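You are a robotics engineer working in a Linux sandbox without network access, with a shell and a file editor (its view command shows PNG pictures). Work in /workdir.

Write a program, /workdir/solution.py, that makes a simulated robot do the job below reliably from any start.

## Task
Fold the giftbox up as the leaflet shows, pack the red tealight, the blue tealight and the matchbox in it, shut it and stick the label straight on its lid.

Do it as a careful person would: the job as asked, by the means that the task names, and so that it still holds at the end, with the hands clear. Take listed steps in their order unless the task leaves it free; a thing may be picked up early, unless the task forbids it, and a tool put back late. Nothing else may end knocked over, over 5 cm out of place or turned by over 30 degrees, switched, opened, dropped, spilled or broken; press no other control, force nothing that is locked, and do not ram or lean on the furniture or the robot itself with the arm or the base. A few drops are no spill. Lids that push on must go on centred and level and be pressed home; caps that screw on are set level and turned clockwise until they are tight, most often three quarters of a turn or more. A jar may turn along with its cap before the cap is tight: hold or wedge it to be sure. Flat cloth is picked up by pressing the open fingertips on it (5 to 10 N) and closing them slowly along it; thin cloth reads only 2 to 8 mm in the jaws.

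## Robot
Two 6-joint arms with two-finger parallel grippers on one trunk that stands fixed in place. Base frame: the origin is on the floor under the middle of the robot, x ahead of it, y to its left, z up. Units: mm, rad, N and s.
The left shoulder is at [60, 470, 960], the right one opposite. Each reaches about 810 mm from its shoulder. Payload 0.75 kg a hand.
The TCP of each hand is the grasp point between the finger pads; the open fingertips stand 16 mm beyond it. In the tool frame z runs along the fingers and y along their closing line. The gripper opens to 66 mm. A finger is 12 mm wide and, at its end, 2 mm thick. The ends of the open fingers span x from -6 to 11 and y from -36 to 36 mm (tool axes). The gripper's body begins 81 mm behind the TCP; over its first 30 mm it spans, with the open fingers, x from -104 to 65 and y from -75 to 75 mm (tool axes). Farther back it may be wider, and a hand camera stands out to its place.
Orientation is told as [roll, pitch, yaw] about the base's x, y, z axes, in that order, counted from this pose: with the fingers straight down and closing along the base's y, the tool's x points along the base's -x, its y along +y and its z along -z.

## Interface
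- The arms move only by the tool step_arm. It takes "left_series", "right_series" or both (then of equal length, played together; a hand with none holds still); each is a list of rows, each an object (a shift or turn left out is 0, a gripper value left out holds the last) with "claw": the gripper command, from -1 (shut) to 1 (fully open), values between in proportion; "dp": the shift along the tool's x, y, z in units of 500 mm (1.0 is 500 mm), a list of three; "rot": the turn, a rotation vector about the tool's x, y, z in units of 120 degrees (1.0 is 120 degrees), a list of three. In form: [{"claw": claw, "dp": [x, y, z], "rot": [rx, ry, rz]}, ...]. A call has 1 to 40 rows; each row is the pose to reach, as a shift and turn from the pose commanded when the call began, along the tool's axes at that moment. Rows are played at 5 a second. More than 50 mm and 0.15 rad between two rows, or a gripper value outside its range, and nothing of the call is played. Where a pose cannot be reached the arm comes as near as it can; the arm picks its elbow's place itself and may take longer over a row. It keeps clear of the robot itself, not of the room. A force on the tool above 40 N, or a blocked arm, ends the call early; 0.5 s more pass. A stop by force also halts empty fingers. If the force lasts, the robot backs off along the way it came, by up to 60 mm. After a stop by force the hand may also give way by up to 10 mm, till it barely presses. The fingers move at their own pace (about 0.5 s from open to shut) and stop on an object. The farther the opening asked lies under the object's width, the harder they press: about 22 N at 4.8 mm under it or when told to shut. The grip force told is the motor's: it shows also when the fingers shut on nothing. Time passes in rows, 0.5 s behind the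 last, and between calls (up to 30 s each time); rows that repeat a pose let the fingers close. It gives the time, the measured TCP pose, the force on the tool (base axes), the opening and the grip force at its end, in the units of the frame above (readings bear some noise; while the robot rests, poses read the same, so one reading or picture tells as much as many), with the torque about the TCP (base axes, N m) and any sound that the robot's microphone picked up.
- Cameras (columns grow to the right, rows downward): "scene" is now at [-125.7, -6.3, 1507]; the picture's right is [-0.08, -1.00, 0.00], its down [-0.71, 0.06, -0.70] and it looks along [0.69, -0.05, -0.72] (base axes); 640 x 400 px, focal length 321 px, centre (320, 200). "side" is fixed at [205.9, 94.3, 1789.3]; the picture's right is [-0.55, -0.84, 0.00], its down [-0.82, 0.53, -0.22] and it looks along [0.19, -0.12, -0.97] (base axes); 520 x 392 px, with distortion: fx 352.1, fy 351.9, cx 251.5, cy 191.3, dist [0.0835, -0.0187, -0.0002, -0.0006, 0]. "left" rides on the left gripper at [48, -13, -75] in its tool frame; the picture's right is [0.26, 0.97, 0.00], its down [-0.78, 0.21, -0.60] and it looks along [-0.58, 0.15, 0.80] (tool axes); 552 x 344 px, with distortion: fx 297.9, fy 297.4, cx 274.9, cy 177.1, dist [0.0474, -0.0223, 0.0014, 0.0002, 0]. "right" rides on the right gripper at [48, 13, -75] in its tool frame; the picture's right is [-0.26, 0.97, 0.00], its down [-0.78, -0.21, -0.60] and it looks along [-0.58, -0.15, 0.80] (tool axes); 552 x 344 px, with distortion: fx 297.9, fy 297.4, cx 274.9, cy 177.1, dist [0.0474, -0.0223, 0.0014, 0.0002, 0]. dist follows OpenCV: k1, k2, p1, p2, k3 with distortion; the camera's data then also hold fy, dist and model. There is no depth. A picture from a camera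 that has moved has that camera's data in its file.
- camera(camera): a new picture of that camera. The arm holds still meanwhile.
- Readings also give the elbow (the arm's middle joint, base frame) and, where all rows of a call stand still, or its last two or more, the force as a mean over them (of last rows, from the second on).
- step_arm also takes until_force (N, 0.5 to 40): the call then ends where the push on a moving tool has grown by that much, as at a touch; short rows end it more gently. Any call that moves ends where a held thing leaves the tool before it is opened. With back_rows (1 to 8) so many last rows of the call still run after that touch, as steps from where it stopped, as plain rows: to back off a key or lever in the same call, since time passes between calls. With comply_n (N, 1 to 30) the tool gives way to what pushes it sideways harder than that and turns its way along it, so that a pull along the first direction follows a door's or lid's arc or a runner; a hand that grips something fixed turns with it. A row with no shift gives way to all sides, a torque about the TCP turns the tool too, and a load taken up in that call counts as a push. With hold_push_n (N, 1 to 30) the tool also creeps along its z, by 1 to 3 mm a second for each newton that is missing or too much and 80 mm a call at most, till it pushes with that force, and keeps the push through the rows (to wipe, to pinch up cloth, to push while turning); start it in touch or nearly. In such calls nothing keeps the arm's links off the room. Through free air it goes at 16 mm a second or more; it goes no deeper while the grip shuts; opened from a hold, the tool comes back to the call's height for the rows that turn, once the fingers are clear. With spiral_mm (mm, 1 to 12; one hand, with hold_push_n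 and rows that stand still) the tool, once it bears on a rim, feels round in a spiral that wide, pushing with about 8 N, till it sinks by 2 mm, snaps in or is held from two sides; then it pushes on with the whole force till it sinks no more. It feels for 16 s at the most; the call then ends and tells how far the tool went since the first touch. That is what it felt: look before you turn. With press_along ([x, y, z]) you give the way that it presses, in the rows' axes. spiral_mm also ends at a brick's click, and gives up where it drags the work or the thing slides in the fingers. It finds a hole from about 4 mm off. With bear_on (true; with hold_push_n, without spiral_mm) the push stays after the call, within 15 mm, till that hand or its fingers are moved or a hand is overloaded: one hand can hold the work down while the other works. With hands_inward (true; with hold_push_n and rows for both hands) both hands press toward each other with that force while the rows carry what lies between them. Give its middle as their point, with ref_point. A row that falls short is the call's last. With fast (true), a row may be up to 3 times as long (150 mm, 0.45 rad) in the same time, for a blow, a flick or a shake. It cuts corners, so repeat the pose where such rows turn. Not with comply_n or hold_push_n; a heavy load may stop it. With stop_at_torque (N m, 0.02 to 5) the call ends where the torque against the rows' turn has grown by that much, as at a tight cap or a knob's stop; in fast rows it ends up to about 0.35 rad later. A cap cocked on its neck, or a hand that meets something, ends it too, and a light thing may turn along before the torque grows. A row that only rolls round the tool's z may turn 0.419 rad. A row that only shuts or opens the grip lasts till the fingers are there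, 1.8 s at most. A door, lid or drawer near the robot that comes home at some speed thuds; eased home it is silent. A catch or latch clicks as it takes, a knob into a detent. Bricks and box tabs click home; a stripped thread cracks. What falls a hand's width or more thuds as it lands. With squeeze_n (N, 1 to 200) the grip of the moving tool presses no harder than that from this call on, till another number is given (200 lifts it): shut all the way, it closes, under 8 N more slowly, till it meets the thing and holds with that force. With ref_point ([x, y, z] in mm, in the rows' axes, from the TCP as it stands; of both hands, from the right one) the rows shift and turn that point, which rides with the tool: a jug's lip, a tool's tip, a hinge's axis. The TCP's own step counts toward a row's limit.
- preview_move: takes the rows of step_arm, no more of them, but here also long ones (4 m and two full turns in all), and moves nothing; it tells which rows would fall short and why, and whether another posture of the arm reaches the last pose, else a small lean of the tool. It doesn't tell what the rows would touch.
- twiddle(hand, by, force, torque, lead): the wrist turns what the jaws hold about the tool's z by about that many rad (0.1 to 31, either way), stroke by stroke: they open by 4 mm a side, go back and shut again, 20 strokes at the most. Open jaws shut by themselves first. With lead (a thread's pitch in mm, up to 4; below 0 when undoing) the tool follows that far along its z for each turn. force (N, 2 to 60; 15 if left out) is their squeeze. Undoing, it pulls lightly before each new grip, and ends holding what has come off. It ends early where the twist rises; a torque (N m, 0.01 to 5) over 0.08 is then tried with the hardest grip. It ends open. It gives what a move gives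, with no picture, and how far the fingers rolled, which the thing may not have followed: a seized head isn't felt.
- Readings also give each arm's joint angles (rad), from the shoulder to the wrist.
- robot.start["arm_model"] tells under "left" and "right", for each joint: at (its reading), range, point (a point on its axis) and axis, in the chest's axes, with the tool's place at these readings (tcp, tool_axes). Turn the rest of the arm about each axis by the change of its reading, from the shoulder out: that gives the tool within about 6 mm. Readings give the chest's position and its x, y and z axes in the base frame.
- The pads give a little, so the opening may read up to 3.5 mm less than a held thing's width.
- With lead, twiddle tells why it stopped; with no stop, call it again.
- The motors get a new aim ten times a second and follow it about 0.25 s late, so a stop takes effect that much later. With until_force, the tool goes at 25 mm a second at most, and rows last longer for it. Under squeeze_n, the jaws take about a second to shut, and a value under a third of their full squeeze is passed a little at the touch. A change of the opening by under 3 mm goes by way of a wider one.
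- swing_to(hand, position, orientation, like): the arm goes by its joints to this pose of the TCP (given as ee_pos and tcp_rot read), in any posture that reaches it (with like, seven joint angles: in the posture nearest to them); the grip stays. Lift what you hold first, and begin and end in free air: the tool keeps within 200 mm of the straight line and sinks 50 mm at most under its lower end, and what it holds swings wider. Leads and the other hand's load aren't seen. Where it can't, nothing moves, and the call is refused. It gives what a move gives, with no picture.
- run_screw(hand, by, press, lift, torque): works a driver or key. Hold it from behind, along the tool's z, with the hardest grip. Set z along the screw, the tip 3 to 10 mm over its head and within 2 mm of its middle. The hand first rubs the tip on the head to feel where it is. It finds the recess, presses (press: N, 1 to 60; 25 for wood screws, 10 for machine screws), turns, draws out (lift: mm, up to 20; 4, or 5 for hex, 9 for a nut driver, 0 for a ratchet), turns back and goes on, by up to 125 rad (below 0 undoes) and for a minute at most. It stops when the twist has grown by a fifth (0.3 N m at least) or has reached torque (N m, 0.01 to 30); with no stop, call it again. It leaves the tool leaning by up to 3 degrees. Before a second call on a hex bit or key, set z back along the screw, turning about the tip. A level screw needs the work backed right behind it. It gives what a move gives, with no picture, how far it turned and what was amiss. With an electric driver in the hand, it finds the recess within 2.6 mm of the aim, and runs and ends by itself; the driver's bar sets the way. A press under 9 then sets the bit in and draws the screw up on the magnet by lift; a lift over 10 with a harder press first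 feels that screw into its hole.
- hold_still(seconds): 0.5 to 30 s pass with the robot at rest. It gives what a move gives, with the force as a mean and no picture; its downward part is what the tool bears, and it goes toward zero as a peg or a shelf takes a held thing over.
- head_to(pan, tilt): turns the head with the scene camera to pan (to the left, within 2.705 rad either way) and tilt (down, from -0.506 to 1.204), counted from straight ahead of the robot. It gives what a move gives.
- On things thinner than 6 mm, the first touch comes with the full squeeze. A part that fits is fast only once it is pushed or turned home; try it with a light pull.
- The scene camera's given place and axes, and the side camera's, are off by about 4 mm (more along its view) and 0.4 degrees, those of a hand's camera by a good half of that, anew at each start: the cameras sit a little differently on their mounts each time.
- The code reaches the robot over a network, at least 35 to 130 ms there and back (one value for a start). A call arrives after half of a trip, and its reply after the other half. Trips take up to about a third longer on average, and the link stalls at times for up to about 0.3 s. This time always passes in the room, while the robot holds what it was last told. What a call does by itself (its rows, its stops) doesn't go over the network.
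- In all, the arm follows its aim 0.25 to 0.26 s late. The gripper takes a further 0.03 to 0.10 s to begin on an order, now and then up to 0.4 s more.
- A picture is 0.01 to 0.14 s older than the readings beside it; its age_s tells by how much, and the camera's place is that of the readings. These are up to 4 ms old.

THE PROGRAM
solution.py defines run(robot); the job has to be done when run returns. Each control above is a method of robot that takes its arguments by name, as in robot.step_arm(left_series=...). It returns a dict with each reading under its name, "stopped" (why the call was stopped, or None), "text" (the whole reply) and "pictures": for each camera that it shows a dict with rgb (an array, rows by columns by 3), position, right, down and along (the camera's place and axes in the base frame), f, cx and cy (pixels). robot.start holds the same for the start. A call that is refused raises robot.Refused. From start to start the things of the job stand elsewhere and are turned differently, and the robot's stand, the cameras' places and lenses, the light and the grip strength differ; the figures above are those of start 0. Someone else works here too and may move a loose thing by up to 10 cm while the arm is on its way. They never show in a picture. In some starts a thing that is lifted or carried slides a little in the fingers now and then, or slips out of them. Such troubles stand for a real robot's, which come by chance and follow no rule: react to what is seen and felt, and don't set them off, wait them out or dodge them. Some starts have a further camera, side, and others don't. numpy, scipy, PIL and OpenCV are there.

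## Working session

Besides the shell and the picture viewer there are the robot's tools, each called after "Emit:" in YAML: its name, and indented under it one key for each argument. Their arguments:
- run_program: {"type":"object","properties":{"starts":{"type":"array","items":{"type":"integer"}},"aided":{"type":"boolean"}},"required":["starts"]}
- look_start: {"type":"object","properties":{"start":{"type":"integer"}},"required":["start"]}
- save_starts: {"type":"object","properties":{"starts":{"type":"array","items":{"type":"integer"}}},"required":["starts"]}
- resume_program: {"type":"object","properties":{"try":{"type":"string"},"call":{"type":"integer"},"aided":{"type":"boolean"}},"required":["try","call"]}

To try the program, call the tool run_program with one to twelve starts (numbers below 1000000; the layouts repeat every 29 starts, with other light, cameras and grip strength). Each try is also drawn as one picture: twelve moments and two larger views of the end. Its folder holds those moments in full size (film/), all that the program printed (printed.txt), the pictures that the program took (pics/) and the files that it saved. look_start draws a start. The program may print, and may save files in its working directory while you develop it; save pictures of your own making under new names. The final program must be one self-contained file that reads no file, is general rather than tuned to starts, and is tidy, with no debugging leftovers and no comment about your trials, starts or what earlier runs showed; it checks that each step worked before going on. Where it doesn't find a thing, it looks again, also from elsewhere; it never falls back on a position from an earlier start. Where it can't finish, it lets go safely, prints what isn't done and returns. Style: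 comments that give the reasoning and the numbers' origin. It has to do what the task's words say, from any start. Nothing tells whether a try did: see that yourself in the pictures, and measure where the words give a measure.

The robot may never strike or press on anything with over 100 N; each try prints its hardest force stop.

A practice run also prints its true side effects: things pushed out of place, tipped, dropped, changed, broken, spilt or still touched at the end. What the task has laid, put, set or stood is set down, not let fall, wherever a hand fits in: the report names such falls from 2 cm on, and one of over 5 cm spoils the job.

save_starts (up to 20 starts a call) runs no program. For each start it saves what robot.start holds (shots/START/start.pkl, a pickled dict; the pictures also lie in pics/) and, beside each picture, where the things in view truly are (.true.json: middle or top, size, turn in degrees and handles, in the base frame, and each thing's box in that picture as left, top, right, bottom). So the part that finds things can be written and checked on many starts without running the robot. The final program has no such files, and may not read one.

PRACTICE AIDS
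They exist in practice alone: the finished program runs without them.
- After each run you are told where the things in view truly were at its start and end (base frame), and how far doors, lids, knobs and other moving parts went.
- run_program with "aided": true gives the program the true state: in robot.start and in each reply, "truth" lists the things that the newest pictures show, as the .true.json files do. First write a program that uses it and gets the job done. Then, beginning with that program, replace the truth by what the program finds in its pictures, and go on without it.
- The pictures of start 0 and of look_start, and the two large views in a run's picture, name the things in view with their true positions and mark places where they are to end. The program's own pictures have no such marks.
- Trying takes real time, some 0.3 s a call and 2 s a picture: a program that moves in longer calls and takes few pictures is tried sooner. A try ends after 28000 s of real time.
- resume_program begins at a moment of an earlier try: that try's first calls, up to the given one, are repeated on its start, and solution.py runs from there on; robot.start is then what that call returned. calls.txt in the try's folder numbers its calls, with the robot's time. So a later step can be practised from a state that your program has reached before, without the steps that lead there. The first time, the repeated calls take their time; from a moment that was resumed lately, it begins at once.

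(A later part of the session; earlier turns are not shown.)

```bash
cd /workdir; cat dev/p7_*.py dev/p8_*.py dev/devlib.py
```

```text
# ---------------------------------------------------------------- keeping clear of things

TABLE = MAT - 8                          # the board is 8 mm thick
DECK = np.array([180.0, 833.0])          # x and z of the front edge of the robot's own platform
LEAFLET_X = 720.0                        # the leaflet stands beyond this
FOREARM_RADIUS = 42.0


def shell(xs, ys, zs, step=12.0):
    """Points all over a block's faces."""
    axes = [np.linspace(a, b, int((b - a) / step) + 2) for a, b in (xs, ys, zs)]
    points = np.stack(np.meshgrid(*axes), -1).reshape(-1, 3)
    return points[((points == points.min(0)) | (points == points.max(0))).any(1)]


BODY_SHELL = {hand: np.vstack([shell(*zip(part.corners.min(0), part.corners.max(0)), 20) for part in BODY[hand]])
              for hand in HANDS}
FINGER_SHELL = np.vstack([np.linspace(FINGER.corners[k], FINGER.corners[n], 6)
                          for k, n in ((0, 4), (1, 5), (2, 6), (3, 7), (4, 8), (5, 10), (6, 12), (7, 14))])


def hand_shell(hand, opening):
    finger = FINGER_SHELL + [0, opening / 2, 0]
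    return np.vstack([finger, finger * [1, -1, 1], BODY_SHELL[hand]])


def segment_distance(points, a, b):
    share = np.clip((points - a) @ (b - a) / ((b - a) @ (b - a)), 0, 1)
    return np.linalg.norm(points - a - share[:, None] * (b - a), axis=1)


def strain(arm, T):
    """0 if the arm takes the pose with ease; grows as it nears a limit, to 1 at the limit and on."""
    q = arm.reading_for(T)
    short = np.linalg.norm(arm.pose_at(q)[:3, 3] - T[:3, 3])
    # A straight wrist (joint 5 at 0) or a stretched elbow (joint 3 at 2.94) makes the joints race.
    margins = np.r_[q - JOINT_MIN, JOINT_MAX - q, q[4] - 0.12, 2.75 - q[2], 2.4 - abs(q[3])]
    return max(0, 1 - (margins.min() - 0.08) / 0.15) + max(0, short - 1)


class Room:
    """What a hand could run into: the box, the things on the table, the robot's platform, the other arm."""

    def __init__(self, arms):
        self.arms = arms
        self.box = None
        self.solids = {}                 # name: points on its surface

    def obstacles(self, hand, box=True, other=True, without=()):
        clouds = [points for name, points in self.solids.items() if name not in without]
        if box and self.box is not None:
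            clouds += [apply(pose, PANEL_POINTS[name][::2]) for name, pose in zip(NAMES, self.box.poses())
                       if name not in without]
        if other:
            arm = self.arms[LEFT if hand == RIGHT else RIGHT]
            clouds.append(apply(arm.goal, hand_shell(arm.hand, 33 * (arm.claw + 1))))
            elbow, wrist, axes, _ = links(arm.hand, joints_for(arm.hand, arm.goal))
            ring = FOREARM_RADIUS * np.array([turn(axes[3] * k * np.pi / 4) @ axes[2] for k in range(8)])
            clouds.append((np.linspace(elbow, wrist + 30 * unit(wrist - elbow), 14)[:, None] + ring).reshape(-1, 3))
        return np.vstack(clouds + [np.zeros((1, 3))]).astype(np.float32)

    def gap(self, hand, T, opening, obstacles, ground=True):
        """The least distance (mm) of hand and forearm from the obstacles and the fixed surroundings."""
        local = ((obstacles - T[:3, 3]) @ T[:3, :3]).astype(np.float32)
        near = local[(np.abs(local - [-20, 0, -100]) < [135, 120, 160]).all(1)]
        gaps = [40.0]
        if len(near):
            gaps += [finger_distance(near, opening).min(), body_distance(hand, near).min()]
        elbow, wrist, _, _ = links(hand, joints_for(hand, T))
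        gaps.append(segment_distance(obstacles, elbow, wrist).min() - FOREARM_RADIUS)
        outside = hand_shell(hand, opening)
        points = apply(T, outside)
        gaps += [LEAFLET_X - points[:, 0].max(), (points[0 if ground else len(FINGER_SHELL) * 2:, 2] - MAT).min()]
        # The robot minds its platform by its readings, the hand meets it by its true pose.
        read = apply(forward(hand, self.arms[hand].reading_for(T)), outside)
        gaps.append(np.max(np.vstack([points, read])[:, ::2] - DECK, axis=1).min() - 10)
        return min(gaps)

    def route(self, hand, goal, opening, obstacles, margin=18.0):
        """Poses from where the hand is to the goal: away, across by the joints, and in."""
        arm = self.arms[hand]

        def cost(poses):
            gaps = np.array([self.gap(hand, T, opening, obstacles) for T in poses])
            return (np.maximum(0, margin - gaps) ** 2).sum() + 300 * np.maximum(0, 2 - gaps).sum()

        def exits(T):
            found = []
            outward, up = np.array([0, -MIRROR[hand], 0]), np.array([0, 0, 1])
            for way in (0 * up, 40 * up, 90 * up, 160 * up, -50 * T[:3, 2], 70 * outward, 70 * outward + 60 * up,
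                        -70 * T[:3, 2] + 70 * up, 130 * outward + 120 * up):
                count = int(np.linalg.norm(way) / 12) + 1
                poses = [shifted(T, way * k / count) for k in range(count + 1)]
                if not way.any() or strain(arm, poses[-1]) < 1:
                    found.append((cost(poses[1:]) * way.any() + 0.3 * np.linalg.norm(way), poses))
            return found

        def across(A, B):
            a, b = arm.reading_for(A), arm.reading_for(B)
            count = int(np.abs(b - a) @ [500, 450, 350, 150, 200, 80] / 25) + 2
            return [A] + [arm.pose_at(q) for q in np.linspace(a, b, count + 1)[1:-1]] + [B]

        direct = across(arm.goal, goal)
        if cost(direct[1:-1]) == 0:
            return direct
        best, entries = (np.inf, None), exits(goal)
        for ends, away, back in sorted(((a[0] + b[0], a[1], b[1]) for a in exits(arm.goal) for b in entries),
                                       key=lambda choice: choice[0]):
            if ends >= best[0]:
                break
            middle = across(away[-1], back[-1])
            total = ends + cost(middle[1:-1]) + 2 * len(middle)
            if total < best[0]:
                best = (total, [away[-1]] + middle[1:-1] + [back[-1], goal])
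        return best[1]


# ---------------------------------------------------------------- moving about and looking

class Unfinished(Exception):
    """The job cannot go on."""


def side_hand(side):
    return RIGHT if side > 0 else LEFT


def mirrored(lean, side):
    """Leans are written for the right hand on the box's right side."""
    return np.array([side * lean[0], lean[1], side * lean[2]], float)


AHEAD = rz(-90 * DEG)                    # box axes when its front faces the robot
AT_REST = (330, 360, MAT + 190), (15, 0, 20)        # fingertips (x, outward, z) and lean of an idle hand

# Fingertips (from the middle of the blank) and leans for calibrating: from high up to low down,
# with the turns of the wrist that the folding needs.
CALIBRATION = [((90, -30, 150), (10, 15, 0)), ((150, 0, 110), (10, 0, 85)), ((110, 50, 70), (15, 5, 170)),
               ((100, 0, 50), (35, 5, 130)), ((90, 20, 50), (38, 12, 70)), ((110, -20, 45), (35, 10, 0)),
               ((120, 0, 45), (5, -18, -45)), ((150, -70, 50), (-8, 22, 25))]


class Worker(Rig):
    """The robot, with what it knows of the room."""

    def __init__(self, robot):
        super().__init__(robot)
        self.room = Room(self.arms)
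        self.head_error = np.zeros(6)

    @property
    def box(self):
        return self.room.box

    def travel(self, hand, T, claw=None, speed=180, without=()):
        """Through free air to T; the jaws go to `claw` once the hand has drawn away."""
        arm = self.arms[hand]
        claw = arm.claw if claw is None else claw
        opening = 33 * (max(claw, arm.claw) + 1)
        keys = self.room.route(hand, T, opening, self.room.obstacles(hand, without=without))
        if arm.adrift:
            self.move({hand: [keys[0]]})
            self.swing(hand, keys[0])
        paths = [(arm.goal, arm.claw, np.zeros(3))]
        # Thin the keys out to rows of even pace.
        dense = [blend(A, B, (k + 1) / n) for A, B in zip([arm.goal] + keys, keys)
                 for n in [rows_between(A, B, 20)] for k in range(n)]
        away = rows_between(arm.goal, keys[0], 20)
        for k, (pose, after) in enumerate(zip(dense, dense[1:] + [None])):
            if after is None or rows_between(paths[-1][0], after, speed) > 1 or k == away - 1:
                paths.append((pose, claw if k >= away else arm.claw, np.zeros(3)))
        stopped = self.play({hand: paths[1:]}, free=True)
        if arm.adrift and not stopped:
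            self.swing(hand, T)
        return stopped

    def rest(self, hand):
        (x, y, z), lean = AT_REST
        side = MIRROR[hand]
        self.travel(hand, frame(AHEAD, (x, -side * y, z)) @ tip_at((0, 0, 0), mirrored(lean, side)), 1)

    def eased(self, hand, T, margin):
        """T, drawn toward the shoulder until it is in easy reach and raised until it is clear."""
        obstacles = self.room.obstacles(hand)
        for _ in range(25):
            if strain(self.arms[hand], T) > 0.3:
                T = shifted(T, 12 * unit((shoulder(hand) - T[:3, 3]) * [1, 1, 0]))
            elif self.room.gap(hand, T, 66, obstacles) < margin:
                T = shifted(T, [0, 0, 10])
        return T

    def view(self, camera):
        picture = self.call("camera", camera=camera)["pictures"][camera]
        if camera in HANDS:
            return hand_view(self.arms[camera], picture)
        given = camera_pose(picture)
        return View(picture, lambda: given @ frame(turn(self.head_error[:3]), self.head_error[3:]))

    def calibrate(self, hand):
        """Learn the arm's errors from how the flat blank shows in its camera."""
        arm, side, views = self.arms[hand], MIRROR[hand], []
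        middle = frame(AHEAD, apply(self.box.frame, [0, 66, 0]))
        for n, ((x, y, z), lean) in enumerate(CALIBRATION):
            T = middle @ tip_at((side * x, y, z), mirrored(lean, side))
            self.travel(hand, self.eased(hand, T, 35 if n < 2 else 20), 1)
            views.append(self.view(hand))
            reading = arm.reading_for(arm.goal)
            matches = fit(self.box, views, [(arm.error, 0 * arm.SPREAD, arm.SPREAD)],
                          (70, 50, 35, 25, 15, 8, 4) if n < 2 else (25, 12, 6, 4))
            arm.goal = arm.pose_at(reading)
            self.note("cal", hand, n, "%.2f" % agreement(self.box, matches[-1:]))
        return agreement(self.box, matches)

    def note(self, *words):
        pass


import pickle, time
np.set_printoptions(linewidth=200,suppress=True,precision=1)
SHORT={'giftbox ':'','right ':'R','left ':'L',' wall':'','outer':'out','inner':'in','front':'f','back':'b',' ear':'ear','lid wing':'wing',' flap':''}
def short(n):
    for a,b in SHORT.items(): n=n.replace(a,b)
    return n
def tstate(r):
    o=[]
    for t in r.get('truth',[]):
        if t['name']=='giftbox': o.append('box %s %.0f t%s'%(np.array(t['centre']).astype(int),t['yaw'],t['tilt']))
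        elif 'now' in t and abs(t['now'])>0.35: o.append(('%s %.0f' if abs(t['now'])>9 else '%s %.1f')%(short(t['name']),t['now']))
    return ', '.join(sorted(o))
class DevRig(Worker):
    def __init__(s,robot): s.log=[]; s.n=0; s.truth={short(t['name']):dict(t,n=0) for t in robot.start.get('truth',[])}; super().__init__(robot)
    def call(s,name,**k):
        r=super().call(name,**k); s.n+=1
        s.log.append(dict(name=name,n=s.n,r={a:b for a,b in r.items() if a!='pictures'}))
        for t in r.get('truth',[]): s.truth[short(t['name'])]=t; t['n']=s.n
        if name=='camera': pickle.dump(dict(cam=k['camera'],pic=r['pictures'][k['camera']],arms=s.arms,head=s.head_error,truth=s.truth,box=s.box),open('view_%03d.pkl'%s.n,'wb'))
        if r['stopped']: print('   STOP',s.n,r['stopped'][:110])
        for l in r['text'].split('\n'):
            if l.split(':')[0].replace('left_','').replace('right_','') not in('time_s','ee_pos','tcp_rot','contact_force','torque','opening','grasp_force','joint angles','elbow','chest position','chest axes','head pan, tilt','mean force','taken','stops so far') and 'joints allow' not in l and not l.startswith('stopped'): print('   TEXT',s.n,l[:160])
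        return r
    def pic(s,*cams):
        for c in cams: r=s.call('camera',camera=c)
        return r
    def show(s,tag,B=None,hands=HANDS):
        o='%d %s t%.0f '%(s.n,tag,s.reply['time_s'])
        for h in hands:
            a=s.arms[h]; p=apply(a.pose,TIP); m=-s.miss(h); F=a.force
            if B is not None: p=apply(inverse(B),p); m=B[:3,:3].T@m; F=B[:3,:3].T@F
            o+='%s%s e%s F%s o%.1f/%.0f '%(h[0],p,m,np.round(F).astype(int),a.opening,s.reply[h+'_grasp_force'])
        print(o,'|',tstate(s.log[-1]['r'] if s.log else s.reply))
    def note(s,*w): print('  ',s.n,*w)
    def save(s,name='state'):
        d={k:v for k,v in s.__dict__.items() if k not in('robot','log','reply') and not callable(v)}
        pickle.dump(d,open('%s_%d.pkl'%(name,s.n),'wb')); print('SAVED',name,s.n)
    def load(s,path):
        s.__dict__.update(pickle.load(open(path,'rb')))
        for a in s.arms.values(): a.band=np.clip(a.band,.6*a.BAND,1.5*a.BAND)
    def dump(s): pickle.dump(dict(log=s.log,start=s.robot.start),open('log.pkl','wb'))
def load_cal4(rig):
    C=pickle.load(open('/workdir/dev/cal4.pkl','rb'))
    for h,a in rig.arms.items():
        x=C[h]['x']; a.error=np.r_[x[:6]/200,x[12:15],x[15:17]/500,-x[19:23]/200*GS]; a.goal=a.pose
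GS=-1
def aim(p,along,xdir,point=TIP):
    z=unit(along); x=unit(np.asarray(xdir,float)-z*np.dot(z,xdir)); R=np.column_stack([x,np.cross(z,x),z])
    return frame(R,np.asarray(p,float)-R@point)
def ang(g,name):
    for t in g.log[-1]['r'].get('truth',[]):
        if short(t['name'])==name: return t['now']
    return float('nan')
def boxframe(g,old=None):
    for t in (g.log[-1]['r'] if g.log else g.reply).get('truth',[]):
        if t['name']=='giftbox': return frame(rz(t['yaw']*DEG),(*t['centre'][:2],748))
    return old
def sweep(g,B,hand,state,name,spot,angles,leans,opening,finger,force,speed=60,extra=(0,0,0),**opt):
    keys=[]
    for a in angles:
        P=panel_poses({**state,name:a})[name]; T=touch(P,name,spot,lean_at(leans,a),opening,finger)
        keys.append((B@T,claw_for(opening),B[:3,:3]@(P[:3,2]*(force(a) if callable(force) else force)+extra)))
    g.move({hand:keys},speed=speed,**opt); return keys
def pin(g,B,hand,xy,lean,force=22,opening=0,high=60):
    H=lambda z:B@tip_at((*xy,z),lean)
    g.move({hand:[(H(high),claw_for(opening)),H(13)]},free=True); g.settle(hand)
    g.move({hand:[H(4),(H(4),None,np.array([0,0,-force]))]},speed=30); return H
def flap_under(g,B,hand,Y):
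    s=MIRROR[hand]; F=lambda x,y,z:B[:3,:3]@np.array([x,y,z],float)
    def P(x,z,roll=12,op=66): return B@aim((s*x,Y,z),(-s*np.sin(roll*DEG),0,-np.cos(roll*DEG)),(0,-1,0),np.array([4.5,-op/2*s,16.]))
    g.move({hand:[(P(220,40),1),P(220,10)]},free=True); g.settle(hand)
    N=6
    g.move({hand:[P(220,1),(P(220,1),1,F(0,0,-4)),(P(213,1),1,F(-s*2,0,-4)),(P(213,1),1,F(-s*N,0,-3)),(P(213,1),1,F(-s*N,0,-3))]},speed=20)
    g.move({hand:[(P(213,7),1,F(-s*N,0,0)),P(213,7),P(222,7)]},speed=20); g.show('lifted',B,[hand])
    g.move({hand:[P(222,7,30),P(221,1,30),(P(220,1,30),1,F(0,0,-3))]},speed=60)
    g.move({hand:[(P(208,1,30),1,F(-2*s,0,-3))]},speed=20); g.show('under',B,[hand])
    return P
def overlay(model,view,reach=3,S=1.0,flip=False):
    im=cv2.resize(view.rgb.clip(0,255).astype(np.uint8)[:,:,::-1],None,fx=S,fy=S,interpolation=cv2.INTER_CUBIC)
    _,_,uv,_,backed=model.edges(view); m=model.match(view,reach); ok=(m.weight>0)&(abs(m.misses(model.poses()))<1.5)
    for p,b,o,e in zip(uv,backed,ok,m.expected):
        c=(128,128,128) if not e else ((255,255,0) if b else (0,255,255)) if o else ((255,0,0) if b else (0,0,255))
        cv2.circle(im,tuple(np.round(((p+.5)*S-.5)*8).astype(int)),8,c,-1,cv2.LINE_AA,3)
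    return im[::-1,::-1].copy() if flip else im
def tile(ims,cols,out='/workdir/pics/a.png'):
    H=max(i.shape[0] for i in ims);W=max(i.shape[1] for i in ims); M=np.zeros((H*((len(ims)+cols-1)//cols),W*cols,3),np.uint8)
    for k,i in enumerate(ims): M[k//cols*H:k//cols*H+i.shape[0],k%cols*W:k%cols*W+i.shape[1]]=i
    cv2.imwrite(out,M)

import sys,types,copyreg
_m=types.ModuleType('devsol'); sys.modules['devsol']=_m
for _k,_v in list(globals().items()):
    if isinstance(_v,type) and _v.__module__==globals().get('__name__','builtins'): _v.__module__='devsol'; setattr(_m,_k,_v)
def true_things(g):
    T=g.truth
    if 'label' in T: g.room.solids['feeder']=apply(frame(rz(T['label']['yaw']*DEG),(*T['label']['centre'][:2],MAT)),np.vstack([shell((-60,60),(-7,111),(0,75)),shell((-38,38),(-31,0),(70,77))]))
    for k in('red tealight','blue tealight','matchbox'):
        if k in T: g.room.solids[k]=shell((-25,25),(-25,25),(0,22))+[*T[k]['centre'][:2],MAT]
def grip(skew,Y,out=0,al=70,d=24):
    PT=panel_poses({('top',-1):10,('inner',-1):al-10})['inner',-1]
    u=PT[:3,:3]@[-np.cos(skew*DEG),np.sin(skew*DEG),0]; n=PT[:3,2]
    R=np.column_stack([np.cross(n,-u),n,-u]); R=R if R[1,0]<0 else R*[-1,-1,1]
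    return frame(R,apply(PT,[-168-d,Y,1])+u*out-R@[4.5,0,12])
def roll(a,y,G,lift=0):
    p=np.array([0,y,1.]); R=rx(a*DEG); return frame(R,p-R@p+R@[0,0,lift])@G
def regrip(g,A,B):
    g.move({LEFT:[(A,claw_for(12)),A,A,B]},speed=100); g.settle(LEFT,1.5,2); g.move({LEFT:[(B,-1),B,B]}); g.show('regrip',g.box.frame,[LEFT])
def dpin(g,xy,lean,force=22,hand=RIGHT,opening=0):
    H=lambda z:g.box.frame@tip_at((*xy,z),mirrored(lean,MIRROR[hand]))
    g.travel(hand,H(22),claw_for(opening)); g.move({hand:[H(10)]},free=True); g.settle(hand)
    g.move({hand:[H(4),(H(4),None,np.array([0,0,-force]))]},speed=30); g.show('pin',g.box.frame,[hand])
def unpin(g,hand=RIGHT):
    T=g.arms[hand].goal; g.move({hand:[T,shifted(T,[0,0,18])]},speed=60)
def skey(g,hand,crease,panel,spot,a,leans,opening=0,finger=0,off=0,push=0,inward=0,side=-1,dx=0):
    s=MIRROR[hand]; P=panel_poses({**g.box.angles,crease:a})[panel]; B=g.box.frame
    T=touch(P,panel,spot,mirrored(lean_at(leans,a),s),opening,finger*s,side)
    way=P[:3,:3]@[*PANELS[panel][2],0]
    return (B@shifted(T,side*P[:3,2]*off+[dx,0,0]),claw_for(opening),B[:3,:3]@(-side*P[:3,2]*push-way*inward))
def arc(a,b,step=8): return np.linspace(a,b,int(abs(b-a)/step)+2)[1:]
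_cm=camera_mount
def camera_mount(hand,reply): return _cm(hand,reply) if hand in reply['pictures'] else None
def dgaps(g,hand,T,o,angles,name=None,finger=0):
    out={}; P=panel_poses(angles,g.box.frame); C={n:apply(P[n],PANEL_POINTS[n]) for n in P}
    C['other']=g.room.obstacles(hand,box=False,without=list(g.room.solids)); C.update(g.room.solids)
    for n,p in C.items():
        p=((p-T[:3,3])@T[:3,:3]).astype(np.float32); p=p[(np.abs(p-[-20,0,-100])<[115,100,140]).all(1)]
        if not len(p): continue
        d=body_distance(hand,p).min()
        if n!=name: d=min(d,finger_distance(p,o).min())
        elif finger: d=min(d,FINGER.distance(p*[1,-finger,1]-[0,o/2,0]).min())
        out[n]=d-1
    pts=apply(T,hand_shell(hand,o)); out['deck']=np.max(pts[:,::2]-DECK,axis=1).min()-10; out['mat']=pts[:,2].min()-MAT
    out['strain']=10-10*strain(g.arms[hand],T)
    return out
def dstroke(g,hand,crease,panel,spot,angles,leans,opening=0,finger=0,push=0,speed=70,side=-1,tag=None,**opt):
    keys=[skey(g,hand,crease,panel,spot,a,leans,opening,finger,push=push,side=side) for a in angles]; worst={}
    for a,k in zip(angles,keys):
        for n,d in dgaps(g,hand,k[0],opening,{**g.box.angles,crease:a},panel,finger*MIRROR[hand]).items():
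            if d<worst.get(n,(4,))[0]: worst[n]=(round(float(d)),round(a))
    r=g.move({hand:keys},speed=speed,**opt); g.box[crease]=angles[-1]
    g.show(tag or '%s %d'%(crease,angles[-1]),g.box.frame,[hand])
    if worst: print('      close',worst)
    return r
def tsync(g,*names):
    t=g.truth['giftbox']; g.box.place[:]=np.r_[np.array(t['centre'][:2])+g.offset[:2],(t['yaw']+g.offset[2])*DEG]
TN={'f':'front','b':'back','lid':'lid','tuck':'tuck'}
for _s,_c in((-1,'L'),(1,'R')):
    TN.update({_c+'out':('outer',_s),_c+'wall top':('top',_s),_c+'in':('inner',_s),_c+'fear':('front ear',_s),_c+'bear':('back ear',_s),_c+'wing':('wing',_s)})
def async_(g):
    for k,n in TN.items():
        if k in g.truth and g.truth[k]['n']>=g.n-1: g.box[n]=g.truth[k]['now']
    for s in 'LR':
        for k,n,y in((s+'bear','back',46),(s+'fear','front',-46)):
            if k in g.truth and g.truth[k]['n']>=g.n-1 and g.truth[n[0]]['n']<g.n-1 and 'pivot' in g.truth[k]:
                ax=np.array(g.truth[k]['axis']); g.box[n]=np.degrees(np.arctan2(abs(ax[2]),np.sign(y)*ax[0]*np.sign(ax[2])))
def chain(s,outer,total,share=.3): return {('outer',s):outer,('top',s):total*share,('inner',s):total*(1-share)}
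def sidehand(s,lean,skew,spin=0): return ry(s*lean*DEG)@rx(skew*DEG)@orient(0,0,s*spin)
def sidekey(s,outer,total,lean,opening,finger,d=28,Y=-8,skew=12,share=.3,off=0,out=0,spin=0):
    """finger: 0 pinch, +1 outer finger's pad edge on the outer face, -1 inner finger's"""
    P=panel_poses(chain(s,outer,total,share))['inner',s]; R=sidehand(s,lean,skew,spin); pt=apply(P,[s*(168+d+out),Y,1 if finger==0 else -off])
    ydir=np.sign(R[0,1]*s)
    T=frame(R,pt-R@(TIP+[np.sign(skew)*min(4,abs(skew)/3)*np.cos(spin*DEG),finger*ydir*opening/2,0]))
    if finger==1:   # the wall's end may meet the pad before the tip meets the wall
        gap=(apply(inverse(T),apply(P,[s*213.4,Y,0]))[1]*ydir-opening/2)
        if gap>0: T=shifted(T,R[:,1]*ydir*gap)
    return T
def dkeys(g,hand,items,touching,speed=60,tag='',**opt):
    """items: (T in box frame, opening, angles[, push])"""
    worst={}; B=g.box.frame
    for k,it in enumerate(items):
        for n,d in dgaps(g,hand,B@it[0],max(it[1],0),{**g.box.angles,**it[2]}).items():
            if n not in touching and d<worst.get(n,(9,))[0]: worst[n]=(round(float(d)),k)
    r=g.move({hand:[(B@it[0],claw_for(it[1]),B[:3,:3]@np.array(it[3],float) if len(it)>3 else None) for it in items]},speed=speed,**opt)
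    for n,a in items[-1][2].items(): g.box[n]=a
    g.show(tag,B,[hand])
    if worst: print('      close',worst)
    return r
_ts=tstate
def only(*keys):
    global tstate
    tstate=lambda r:', '.join(x for x in _ts(r).split(', ') if x.startswith(keys))
def padkey(s,outer,total,lean,opening,e,Y=0,skew=0,share=.5,end=215):
    """outer finger's pad touching the flap's end e from the tip"""
    P=panel_poses(chain(s,outer,total,share))['inner',s]; R=sidehand(s,lean,skew); ydir=np.sign(R[0,1]*s)
    return frame(R,apply(P,[s*end,Y,0])-R@(TIP+[0,ydir*(opening/2+.07*e),-e]))
def dear(g,hand,name,y,leans,top=142,hold=10):
    s=MIRROR[hand]; n=(name,s); S=(n,n,(s*146,y)); B=g.box.frame; F=lambda x,y,z:B[:3,:3]@np.array([x,y,z],float)
    g.travel(hand,shifted(skey(g,hand,*S,0,leans,off=8)[0],F(s*25,0,15)),-1); g.move({hand:[skey(g,hand,*S,0,leans,off=8)]},free=True); g.settle(hand)
    dstroke(g,hand,*S,arc(0,top),leans,speed=80)
    g.call('hold_still',seconds=hold)
    dstroke(g,hand,*S,arc(top,65),leans,speed=100); g.box[n]=86
    g.move({hand:[shifted(g.arms[hand].goal,F(s*15,0,50))]})
def jaw(s,x,z,lean,w,skew=0,finger=1,spin=0,Y=0):
    """pad edge (lowest corner) of the outer (1) or inner (-1) finger at x,z"""
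    R=sidehand(s,lean,skew,spin); ydir=np.sign(R[0,1]*s)
    return frame(R,np.array([s*x,Y,z])-R@(TIP+[-np.sign(R[2,0])*min(4.7,abs(skew)),finger*ydir*w/2,0]))
def dnudge(g,hand):
    s=MIRROR[hand]; B=g.box.frame; F=lambda x,y,z:B[:3,:3]@np.array([x,y,z],float)
    for S,leans,a0,up in(((('front','front',(s*100,-84))),{0:(20,-18,150)},62,F(0,-5,40)),(('back',('wing',s),(s*136,150)),{0:(35,15,0)},62,F(s*40,0,10))):
        T=skey(g,hand,*S,a0,leans)[0]
        g.travel(hand,shifted(T,up),-1); g.move({hand:[T]},free=True)
        dstroke(g,hand,*S,arc(a0,94),leans,speed=60); dstroke(g,hand,*S,arc(94,70),leans,speed=60); g.box[S[0]]=83
        g.move({hand:[shifted(g.arms[hand].goal,up)]})
def dcrease(g,hand,skew=22):
    s=MIRROR[hand]; B=g.box.frame; side=[(n,s) for n in('outer','top','inner')]
    g.travel(hand,B@tip_at((s*190,0,70),(s*12,0,0)),1)
    flap_under(g,B,hand,0)
    dkeys(g,hand,[(padkey(s,a,t,30,o,e),o,chain(s,a,t,.5)) for a,t,e,o in((7,6,8,56),(13,11,8,46),(18,18,10,38))],side,speed=40,tag='lift')
    for x,z,l,w,k,a,t in((190,22,30,32,.2,18,18),(178,4,30,29,.4,18,18),(174,2.5,15,24,.7,8,55),(172,2.5,0,20,1,1,77),(170,6,-10,18,1,1,88)):
        dkeys(g,hand,[(jaw(s,x,z,l,w,k*skew),w,chain(s,a,t,.9))],side,speed=50,tag='bend %d'%l)
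    g.call('hold_still',seconds=8); g.show('held',B,[hand])
def dstraddle(g,hand,a0,t0,save=False,sh=.9):
    s=MIRROR[hand]; B=g.box.frame; side=[(n,s) for n in('outer','top','inner','front ear','back ear')]; F=lambda x,y,z:B[:3,:3]@np.array([x,y,z],float)
    share=lambda t:min(.9,90/t) if sh>.5 else np.interp(t,[110,180],[.1,.5])
    def at(o,t,d): 
        P=panel_poses(chain(s,o,t,share(t)))['inner',s]; p=apply(P,[s*(168+d),0,0]); return s*p[0],p[2],-P[:3,2]
    def key(o,t,d,lean,w,skew,spin,off=0):
        x,z,n=at(o,t,d)
        if w is None: w=(117.5-x)/np.cos(lean*DEG)
        return shifted(jaw(s,x,z,lean,w,skew,-1,spin),n*off),w,chain(s,o,t,share(t))
    T=key(a0,t0,34,22,56,8,165,25)[0]
    g.travel(hand,B@shifted(T,[0,0,15]),claw_for(56)); g.move({hand:[B@key(a0,t0,34,22,56,8,165,12)[0]]},free=True); g.settle(hand); g.show('hover',B,[hand])
    for u in(.3,.6,.8,1):
        dkeys(g,hand,[key(a0+(80-a0)*min(1,u*1.15),t0+(100-t0)*u**1.5,34,22-2*u,56,8+6*u,165)],side,tag='push %.1f'%u,free=True)
    dkeys(g,hand,[key(90,90,26,20,None,14,165)],side,tag='close',speed=30)
    if save: g.save()
    for t,d,l in((105,26,18),(120,26,15),(135,27,12),(150,29,8),(165,32,4),(173,34,2),(180,36,0)):
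        dkeys(g,hand,[key(90,t,d,l,None,22-l*.4,180-l*.75)],side,speed=25,tag='down %d'%t)
    T=g.arms[hand].goal
    g.move({hand:[(T,-1)]*15}); g.show('squeeze',B,[hand]); g.pic(hand)
    if save: g.save()
    g.move({hand:[(T,claw_for(20))]*4}); g.show('open',B,[hand])
    g.move({hand:[shifted(T,F(0,-25,70))]}); g.pic('scene'); g.show('up',B,[hand])
def pinchR(pitch,skew,flip=0):
    R=np.array([[1,0,0],[0,0,1],[0,-1,0.]])  # z along +Y, y down
    if flip: R=R@rz(np.pi)
    return rx(-pitch*DEG)@rz(skew*DEG)@R
def lookpose(g,hand,target,dist,lean):
    R=AHEAD@orient(*mirrored(lean,MIRROR[hand])); C=frame(R)@g.arms[hand].mount
    return frame(R,np.asarray(target,float)-dist*(C[:3,:3]@unit([0,-.25,1]))-C[:3,3])
def lab(g):
    t=g.truth['label']; return 'label %s yaw %.0f tilt %s size %s z %s'%(t['centre'],t['yaw'],t['tilt'],t['size'],t['foot_top_z'])
```

```bash
cd /workdir; cat dev/e21.py; echo ------; cat dev/e24.py; echo -----; cat dev/e31.py; echo ----; cat dev/e33.py; echo ----; cat dev/e34.py; echo ----; cat dev/lab_head.py dev/e51.py; cat dev/lay.py | head -30; python3 dev/lay.py
```

```text
def run(robot):
    g=DevRig(robot); true_things(g)
    for h in HANDS: g.rest(h)
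    g.call('head_to',pan=0,tilt=0.88); v=g.view('scene'); g.room.box=find_blank(v); true_things(g); print(g.box.place[:2],g.box.place[2]/DEG,g.truth['giftbox']['centre'])
    for h in HANDS:
        print(h,g.calibrate(h),g.arms[h].error[:6]/DEG,g.arms[h].error[6:9]); g.rest(h)
    g.save(); B=g.box.frame
    F=lambda x,y,z:B[:3,:3]@np.array([x,y,z],float)
    dpin(g,(20,0),(25,0,0))
    g.travel(LEFT,B@tip_at((-190,0,60),(-12,0,0)),1)
    P=flap_under(g,B,LEFT,0)
    g.move({LEFT:[(P(205,2,30,o),o/33-1) for o in(56,46,36,28,22,18,18)]+[(P(205+(181-205)*t,2+24*t,30,18*(1-t)),18*(1-t)/33-1) for t in np.linspace(0,1,7)]},speed=60); g.show('pinch',B,[LEFT])
    g.move({LEFT:[B@grip(0,0,d=26),B@grip(0,0,d=26,al=85)]},speed=40); g.show('steep',B,[LEFT]); g.save()
    G=grip(15,15,al=85); regrip(g,B@grip(0,0,d=26,al=85),B@G)
    g.box['top',-1]=10; g.box['inner',-1]=75
    unpin(g); dpin(g,(20,-75),(10,0,150),24)
    for a in(15,26,34,42,50):
        g.move({LEFT:[B@roll(a,-46,G,2)]},speed=60); g.show('roll %d'%a,B,[LEFT])
    g.pic('scene')
    g.move({LEFT:[B@roll(35,-46,G),B@roll(22,-46,G)]},speed=80); g.show('down',B,[LEFT])
    unpin(g)
    g.move({LEFT:[B@roll(10,-46,G),B@roll(0,-46,G)]},speed=80); g.show('flat',B,[LEFT]); g.box['front']=22
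    dpin(g,(50,25),(20,0,120))
    T=g.arms[LEFT].goal
    g.move({LEFT:[(T,1),T,T,shifted(T,F(-10,0,0)),shifted(T,F(-10,0,50))]},speed=80); g.show('let go',B,[LEFT]); g.pic('scene','left','right')
    g.save()
------
def run(robot):
    g=DevRig(robot); g.load('/workdir/runs/027_start13/state_57.pkl'); B=g.box.frame; g.offset=np.r_[g.box.place[:2]-[386.4,-19],g.box.place[2]/DEG+90]
    F=lambda x,y,z:B[:3,:3]@np.array([x,y,z],float)
    G=grip(15,15,al=85); regrip(g,B@grip(0,0,d=26,al=85),B@G)
    g.box['top',-1]=10; g.box['inner',-1]=75
    unpin(g); g.box.place[1]+=60; B=g.box.frame
    g.move({LEFT:[B@G]},speed=50); g.show('dragged',B,[LEFT]); g.pic('scene')
    dpin(g,(50,-75),(5,-10,0),24)
    g.move({LEFT:[B@roll(a,-46,G,2) for a in arc(0,52)]},speed=80); g.call('hold_still',seconds=8); g.show('roll',B,[LEFT])
    g.move({LEFT:[B@roll(a,-46,G) for a in arc(52,28)]},speed=80); g.show('down',B,[LEFT])
    unpin(g)
    g.move({LEFT:[B@roll(a,-46,G) for a in arc(28,0)]},speed=80); g.show('flat',B,[LEFT]); g.box['front']=26
    dpin(g,(85,78),(37,10,10),26)
    G1=grip(-42,-15,al=85); regrip(g,B@G,B@G1); G=G1
    g.move({LEFT:[B@roll(-a,46,G,2) for a in arc(0,62)]},speed=80); g.show('roll',B); g.pic('scene'); g.call('hold_still',seconds=15); g.show('roll',B,[LEFT])
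    g.move({LEFT:[B@roll(-a,46,G) for a in arc(62,36)]},speed=80); g.show('down',B,[LEFT])
    T=g.arms[RIGHT].goal; g.move({RIGHT:[T,shifted(T,F(8,0,15)),shifted(T,F(90,0,90))]},speed=90)
    g.move({LEFT:[B@roll(-a,46,G) for a in arc(36,0)]},speed=80); g.show('flat',B,[LEFT]); g.box['back']=34
    dpin(g,(42,18),(20,0,-40),26)
    T=g.arms[LEFT].goal
    g.move({LEFT:[(T,1),T,T,shifted(T,F(-10,0,0)),shifted(T,F(-10,0,50))]},speed=80); g.show('let go',B,[LEFT]); g.box['top',-1]=2; g.box['inner',-1]=45; g.pic('scene')
    g.save(); tsync(g); B=g.box.frame
    leans={22:(13,-22,93),50:(17,-15,93),75:(20,-12,92),100:(20,-10,92),142:(20,-10,92)}
    S=('front','front',(-35,-84)); T=skey(g,LEFT,*S,24,leans,34,1)[0]
    g.travel(LEFT,shifted(T,F(0,-6,25)),claw_for(34)); g.move({LEFT:[shifted(T,F(0,-6,0))]},free=True); g.settle([LEFT])
    g.move({LEFT:[T]},speed=30)
    dstroke(g,LEFT,*S,arc(24,145),leans,34,1,2.3); g.call('hold_still',seconds=25); g.show('held',B,[LEFT])
    dstroke(g,LEFT,*S,arc(145,72),leans,34,1,0,90)
    g.move({LEFT:[shifted(g.arms[LEFT].goal,F(0,0,40))]},speed=80); g.show('up',B,[LEFT]); g.box['front']=85; g.pic('scene','left')
    g.save(); tsync(g); B=g.box.frame
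    leans={16:(55,-6,89),30:(58,-5,86),60:(55,10,64),90:(32,18,66),120:(17,10,63),143:(12,7,64)}
    S=('back','tuck',(-92,195))
    g.travel(LEFT,skey(g,LEFT,*S,30,leans,off=10,dx=-70)[0],-1); g.move({LEFT:[skey(g,LEFT,*S,30,leans,off=10)]},free=True); g.settle([LEFT])
    dstroke(g,LEFT,*S,arc(30,52),leans); dstroke(g,LEFT,*S,arc(52,42),leans)
    unpin(g); dpin(g,(190,0),(20,0,60),28); g.save()
    a=42
    for b in(60,90,120,145): dstroke(g,LEFT,*S,arc(a,b),leans,speed=100); a=b
    g.pic('scene'); g.call('hold_still',seconds=25); g.show('held',B,[LEFT])
    dstroke(g,LEFT,*S,arc(a,72),leans,speed=100); g.pic('scene'); g.save()
-----
def run(robot):
    g=DevRig(robot); g.load('/workdir/runs/035_start13/state_158.pkl'); tsync(g); B=g.box.frame
    F=lambda x,y,z:B[:3,:3]@np.array([x,y,z],float)
    g.box['back']=76; g.box['front']=78; g.box['inner',-1]=40; g.box['front ear',-1]=93; g.box['back ear',-1]=88
    only('box','Rin','Rout','Rwall','Rfear','Rbear','f ','b ')
    s=1; hand=RIGHT; side=[(n,s) for n in('outer','top','inner','front ear','back ear')]
    unpin(g); g.rest(RIGHT); dpin(g,(-80,8),(0,-20,180),24,LEFT); g.save()
    dear(g,hand,'back ear',67,{0:(38,15,1),35:(40,-8,2),70:(17,-11,2),105:(5,-21,-19),142:(7,-31,-29)})
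    dear(g,hand,'front ear',-67,{0:(3,-17,134),50:(10,-12,142),100:(22,-4,149),142:(19,3,153)}); g.save()
    g.travel(hand,B@tip_at((190,0,70),(12,0,0)),1)
    flap_under(g,B,hand,0); g.save()
    K=lambda outer,total,lean,o,f,**k:(sidekey(s,outer,total,lean,o,f,**k),o,chain(s,outer,total,k.get('share',.3)))
    for a,t,e,o in((7,6,8,56),(13,11,8,46),(20,14,11,38),(30,14,15,30),(42,14,20,30)):
        dkeys(g,hand,[(padkey(s,a,t,30,o,e),o,chain(s,a,t,.5))],side,speed=40,tag='lift %d'%a)
    for a,t,l,k,sh in((58,12,24,8,.5),(75,12,16,18,.5),(90,15,10,25,.5),(92,35,10,27,.7),(92,60,10,27,.85),(92,92,12,27,.9)):
        dkeys(g,hand,[K(a,t,l,30,1,share=sh,skew=k,Y=0,d=27)],side,speed=50,tag='push %d %d'%(a,t))
    g.pic('scene'); g.save()
----
def run(robot):
    g=DevRig(robot); g.load('/workdir/runs/041_start13/state_183.pkl'); tsync(g); B=g.box.frame
    F=lambda x,y,z:B[:3,:3]@np.array([x,y,z],float)
    only('box','Rin','Rout','Rwall','Rfear','Rbear','f ','b ')
    s=1; hand=RIGHT; side=[(n,s) for n in('outer','top','inner','front ear','back ear')]
    K=lambda outer,total,lean,o,f,**k:(sidekey(s,outer,total,lean,o,f,**k),o,chain(s,outer,total,k.get('share',.3)))
    dnudge(g,hand); g.save()
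    dcrease(g,hand); g.save()
    dkeys(g,hand,[K(0,72,18,o,1,share=.95,skew=14,Y=0,d=24) for o in(16,10,4,4)],side,tag='cage')
    for o,l,k in((20,12,14),(40,3,18),(60,-7,23),(74,-12,27)):
        dkeys(g,hand,[K(o,90-l-o,l,4,1,share=.95,skew=k,Y=0,d=24)],side,tag='raise %d'%o)
    g.call('hold_still',seconds=5)
    dkeys(g,hand,[K(o,90-l-o,l,4,1,share=.95,skew=k,Y=0,d=24) for o,l,k in((60,-7,23),(45,0,20))],side,tag='back')
    dkeys(g,hand,[K(45,45,0,20,0,share=.95,skew=20,Y=0,d=24,out=v) for v in(0,40)],side,tag='off'); g.pic('scene'); g.show('rest',B); g.save()
----
def run(robot):
    g=DevRig(robot); g.load('/workdir/runs/043_start13/state_218.pkl'); tsync(g); B=g.box.frame
    only('box','Rin','Rout','Rwall','Rfear','Rbear','f ','b ')
    for a in g.arms.values(): print(a.trim/DEG*10,a.band/a.BAND)
    g.box['outer',1]=29; g.box['top',1]=33; g.box['inner',1]=11
    dstraddle(g,RIGHT,29,44,True); g.save()
----
def setup(robot):
    g=DevRig(robot); g.load('/workdir/runs/060_start13/state_56.pkl'); only('zz')
    off=g.box.place[:2]-[386.4,-19]
    L=frame(AHEAD,(441+off[0],-324+off[1],823)); a=g.arms[RIGHT]
    g.move({LEFT:[shifted(g.arms[LEFT].goal,[10,70,10])]})
    def K(y,z,o,p=4,k=-35,x=0,r=0,f=(0,0,0)):
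        R=ry(r*DEG)@pinchR(p,k); return (L@frame(R,np.array([x,y,z])-R@TIP),claw_for(o),L[:3,:3]@np.array(f,float))
    def st(tag):
        t=g.truth['label']; p=apply(inverse(L),apply(a.pose,TIP)); print(tag,p,'F',np.round(L[:3,:3].T@a.force),'o',a.opening,t['centre'],t['foot_top_z'],t['tilt'])
        if abs(g.truth['label']['centre'][0]-g.truth['label feeder']['centre'][0]+52)>1.5 or t['tilt']>3: print('FREE'); g.pic('left','right'); g.save(); raise SystemExit
    def trial(x,r,p,pulls=((-3,3),),d=6.5,dz=0):
        q=max(p-4,0); y=-10.3-d*np.cos(q*DEG); z=d*np.sin(q*DEG)+dz; k=dict(x=x,r=r,p=p)
        g.move({RIGHT:[K(-30,0,20,**k),K(y,z,20,**k)]},speed=60); g.settle(RIGHT,1)
        g.move({RIGHT:[K(y,z,o,**k) for o in(10,5,0,0,0,0,0,0,0)]},speed=20); st('pinch x%d r%d p%d'%(x,r,p))
        for dy,dz in pulls: g.move({RIGHT:[K(y+dy,z+dz,0,**k)]*4},speed=10); st('   pull %d %d'%(dy,dz))
        g.move({RIGHT:[K(y,z,0,**k)]*2+[K(y,z,20,**k)]*4})
    return g,L,K,st,trial
def setup(robot):
    g=DevRig(robot); g.load('/workdir/runs/060_start13/state_56.pkl'); only('zz')
    off=g.box.place[:2]-[386.4,-19]
    L=frame(AHEAD,(441+off[0],-324+off[1],823)); a=g.arms[RIGHT]
    g.move({LEFT:[shifted(g.arms[LEFT].goal,[10,70,10])]})
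    def K(y,z,o,p=4,k=-35,x=0,r=0,f=(0,0,0)):
        R=ry(r*DEG)@pinchR(p,k); return (L@frame(R,np.array([x,y,z])-R@TIP),claw_for(o),L[:3,:3]@np.array(f,float))
    def st(tag):
        t=g.truth['label']; p=apply(inverse(L),apply(a.pose,TIP)); print(tag,p,'F',np.round(L[:3,:3].T@a.force),'o',a.opening,t['centre'],t['foot_top_z'],t['tilt'])
        if abs(g.truth['label']['centre'][0]-g.truth['label feeder']['centre'][0]+52)>1.5 or t['tilt']>3: print('FREE'); g.pic('left','right'); g.save(); raise SystemExit
    def trial(x,r,p,pulls=((-3,3),),d=6.5,dz=0):
        q=max(p-4,0); y=-10.3-d*np.cos(q*DEG); z=d*np.sin(q*DEG)+dz; k=dict(x=x,r=r,p=p)
        g.move({RIGHT:[K(-30,0,20,**k),K(y,z,20,**k)]},speed=60); g.settle(RIGHT,1)
        g.move({RIGHT:[K(y,z,o,**k) for o in(10,5,0,0,0,0,0,0,0)]},speed=20); st('pinch x%d r%d p%d'%(x,r,p))
        for dy,dz in pulls: g.move({RIGHT:[K(y+dy,z+dz,0,**k)]*4},speed=10); st('   pull %d %d'%(dy,dz))
        g.move({RIGHT:[K(y,z,0,**k)]*2+[K(y,z,20,**k)]*4})
    return g,L,K,st,trial
def run(robot):
    g,L,K,st,trial=setup(robot); a=g.arms[RIGHT]
    def st(tag):
        t=g.truth['label']; p=apply(inverse(L),apply(a.pose,TIP)); print(tag,p,'F',np.round(L[:3,:3].T@a.force),'o',a.opening,t['centre'],t['foot_top_z'],t['tilt'],t['yaw'])
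    k=dict(x=-26,p=12,k=-40)
    g.move({RIGHT:[K(-30,0,20,**k),K(-16,.8,20,**k)]},speed=60); g.settle(RIGHT,1)
    g.move({RIGHT:[K(-16,.8,o,**k) for o in(10,5,0,0,0,0,0,0,0)]},speed=20); st('pinch'); g.save()
    T0=K(-16,.8,0,**k)[0]
    def peel(r,up=0,back=0):
        c=np.array([-12.5,0,0]); R=ry(r*DEG); return L@frame(R,c-R@c+[0,-back,up])@inverse(L)@T0
    for r in(4,8,12,16,20):
        g.move({RIGHT:[peel(r,up=r/5)]*2},speed=30); st('roll %d'%r)
    g.pic('left')
    g.move({RIGHT:[peel(10,12),peel(0,20)]},speed=30); st('up'); g.pic('left','right'); g.save()
    g.call('hold_still',seconds=10); st('held')
    g.move({RIGHT:[K(-16,40,0,x=-26,p=40,k=-10)]},speed=80); st('p40'); g.pic('left','right')
    g.move({RIGHT:[K(-16,70,0,x=-26,p=80,k=0)]},speed=80); st('p80'); g.pic('left')
    g.move({RIGHT:[K(-16,70,20,x=-26,p=80,k=0)]*8},speed=80); st('open'); g.pic('left')
from util import *
np.set_printoptions(linewidth=200,suppress=True,precision=0)
import os
print('L  box            board(base)        feeder(base)       label(base)        items(box frame)')
for i in range(29):
    T=truth(i); b=T['giftbox']; c=np.array(b['centre'][:2]); a=np.radians(b['yaw']); R=np.array([[np.cos(a),np.sin(a)],[-np.sin(a),np.cos(a)]])
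    f=lambda k:('%4d %4d %4d'%(*T[k]['centre'][:2],T[k]['yaw'])) if k in T else '      ?       '
    g=lambda k:('%4d %4d%s'%(*(R@(np.array(T[k]['centre'][:2])-c)),'t' if T[k]['tilt'] else ' ')) if k in T else '    ?     '
    fk=[k for k in T if 'feeder' in k or 'dispens' in k]
    print('%2d'%i,f('giftbox'),'|',f('green project board'),'|',f(fk[0]) if fk else '      ?       ','|',f('label'),'|',g('red tealight'),g('blue tealight'),g('matchbox'))
L  box            board(base)        feeder(base)       label(base)        items(box frame)
 0  510  -13   98 |  454    0  -90 |       ?        |  443 -305  -90 |  289 -108   278  189   389    4 
 1  323   53  -96 |       ?        |       ?        |  396 -327  -90 | -306    6  -221  123  -268  206 
 2  333  -27  -90 |  398  -27  -90 |       ?        |  386 -332  -90 | -315   67  -257  214  -225   87 
 3  334  -14  -90 |  399  -14  -90 |       ?        |  387 -319  -90 | -308   99  -316  185  -223  102 
 4  339  -50  -90 |       ?        |       ?        |  393 -355  -90 | -369  185  -257   95  -194  214 
 5  437   17  -91 |       ?        |       ?        |  487 -289  -91 | -381  188  -209  189  -357  -15 
 6  289    0  -90 |  354    0  -90 |       ?        |  343 -305  -90 | -352   85  -350  229  -219  188 
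 7  289 -100  -90 |  354 -100  -90 |  395 -405  -90 |  343 -405  -90 | -375  181  -213  206  -213  118 
 8  389 -100  -90 |  454 -100  -90 |       ?        |  443 -405  -90 | -287  -91  -364  218  -230  102 
 9  339  -50  -90 |  404  -50  -90 |       ?        |  393 -355  -90 | -335   94  -246  175  -368   23 
10  339  -50  -90 |       ?        |       ?        |  393 -355  -90 | -368  141  -315  243t -350   -7 
11  335  -98  -90 |  400  -97  -90 |       ?        |  391 -403  -90 | -309  -23  -306   91  -380  -29 
12  390   16  -90 |  455   17  -90 |       ?        |  444 -288  -90 | -298 -103  -211  208  -378   59 
13  386  -19  -90 |       ?        |       ?        |  441 -324  -90 | -344  -64  -315  199  -328   82 
14  287   65 -105 |  354    0  -90 |       ?        |  343 -305  -90 | -328  169t -313   79  -272    0 
15  385  -52  -90 |       ?        |       ?        |  441 -356  -90 | -362   -8  -328  204  -287   72 
16  320  -92 -102 |  404  -50  -90 |       ?        |  393 -355  -90 | -412  -45  -450  123  -264  132 
17  386  -76  -90 |  451  -75  -90 |  494 -380  -90 |  442 -380  -90 | -345    9  -215  -95  -206   96 
18  389  -50  -90 |       ?        |       ?        |  443 -355  -90 | -273  256t -304   45  -219   78 
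19  387  -24  -90 |  452  -24  -90 |       ?        |  442 -329  -90 | -343  -18  -306  197  -258  -43 
20  389    0  -90 |       ?        |       ?        |  443 -305  -90 | -319  -11  -211  215  -383  166 
21  334   14  -90 |  399   14  -90 |       ?        |  388 -291  -90 | -381   57  -311  239  -263   -8 
22  385  -64  -90 |       ?        |       ?        |  438 -369  -90 | -348   72  -350  205  -319  -54 
23  386  -73  -89 |  451  -72  -89 |       ?        |  445 -378  -89 | -197  170  -383   40  -280  210 
24  392  -21  -90 |       ?        |       ?        |  487 -288  -90 | -410  175  -283  171  -268  -41 
25  332 -121  -90 |  397 -121  -90 |  438 -426  -90 |  386 -426  -90 | -331  216  -296  -34  -205  212 
26  382   11  -89 |  447   12  -89 |  493 -292  -89 |  441 -293  -89 | -355  139  -253  152  -341  -37 
27  368  -37  -90 |       ?        |       ?        |  443 -355  -90 | -335  -23  -232  154  -333   98 
28  289    0  -90 |  354    0  -90 |       ?        |  343 -305  -90 | -377  166  -277  250t -208   99 
```

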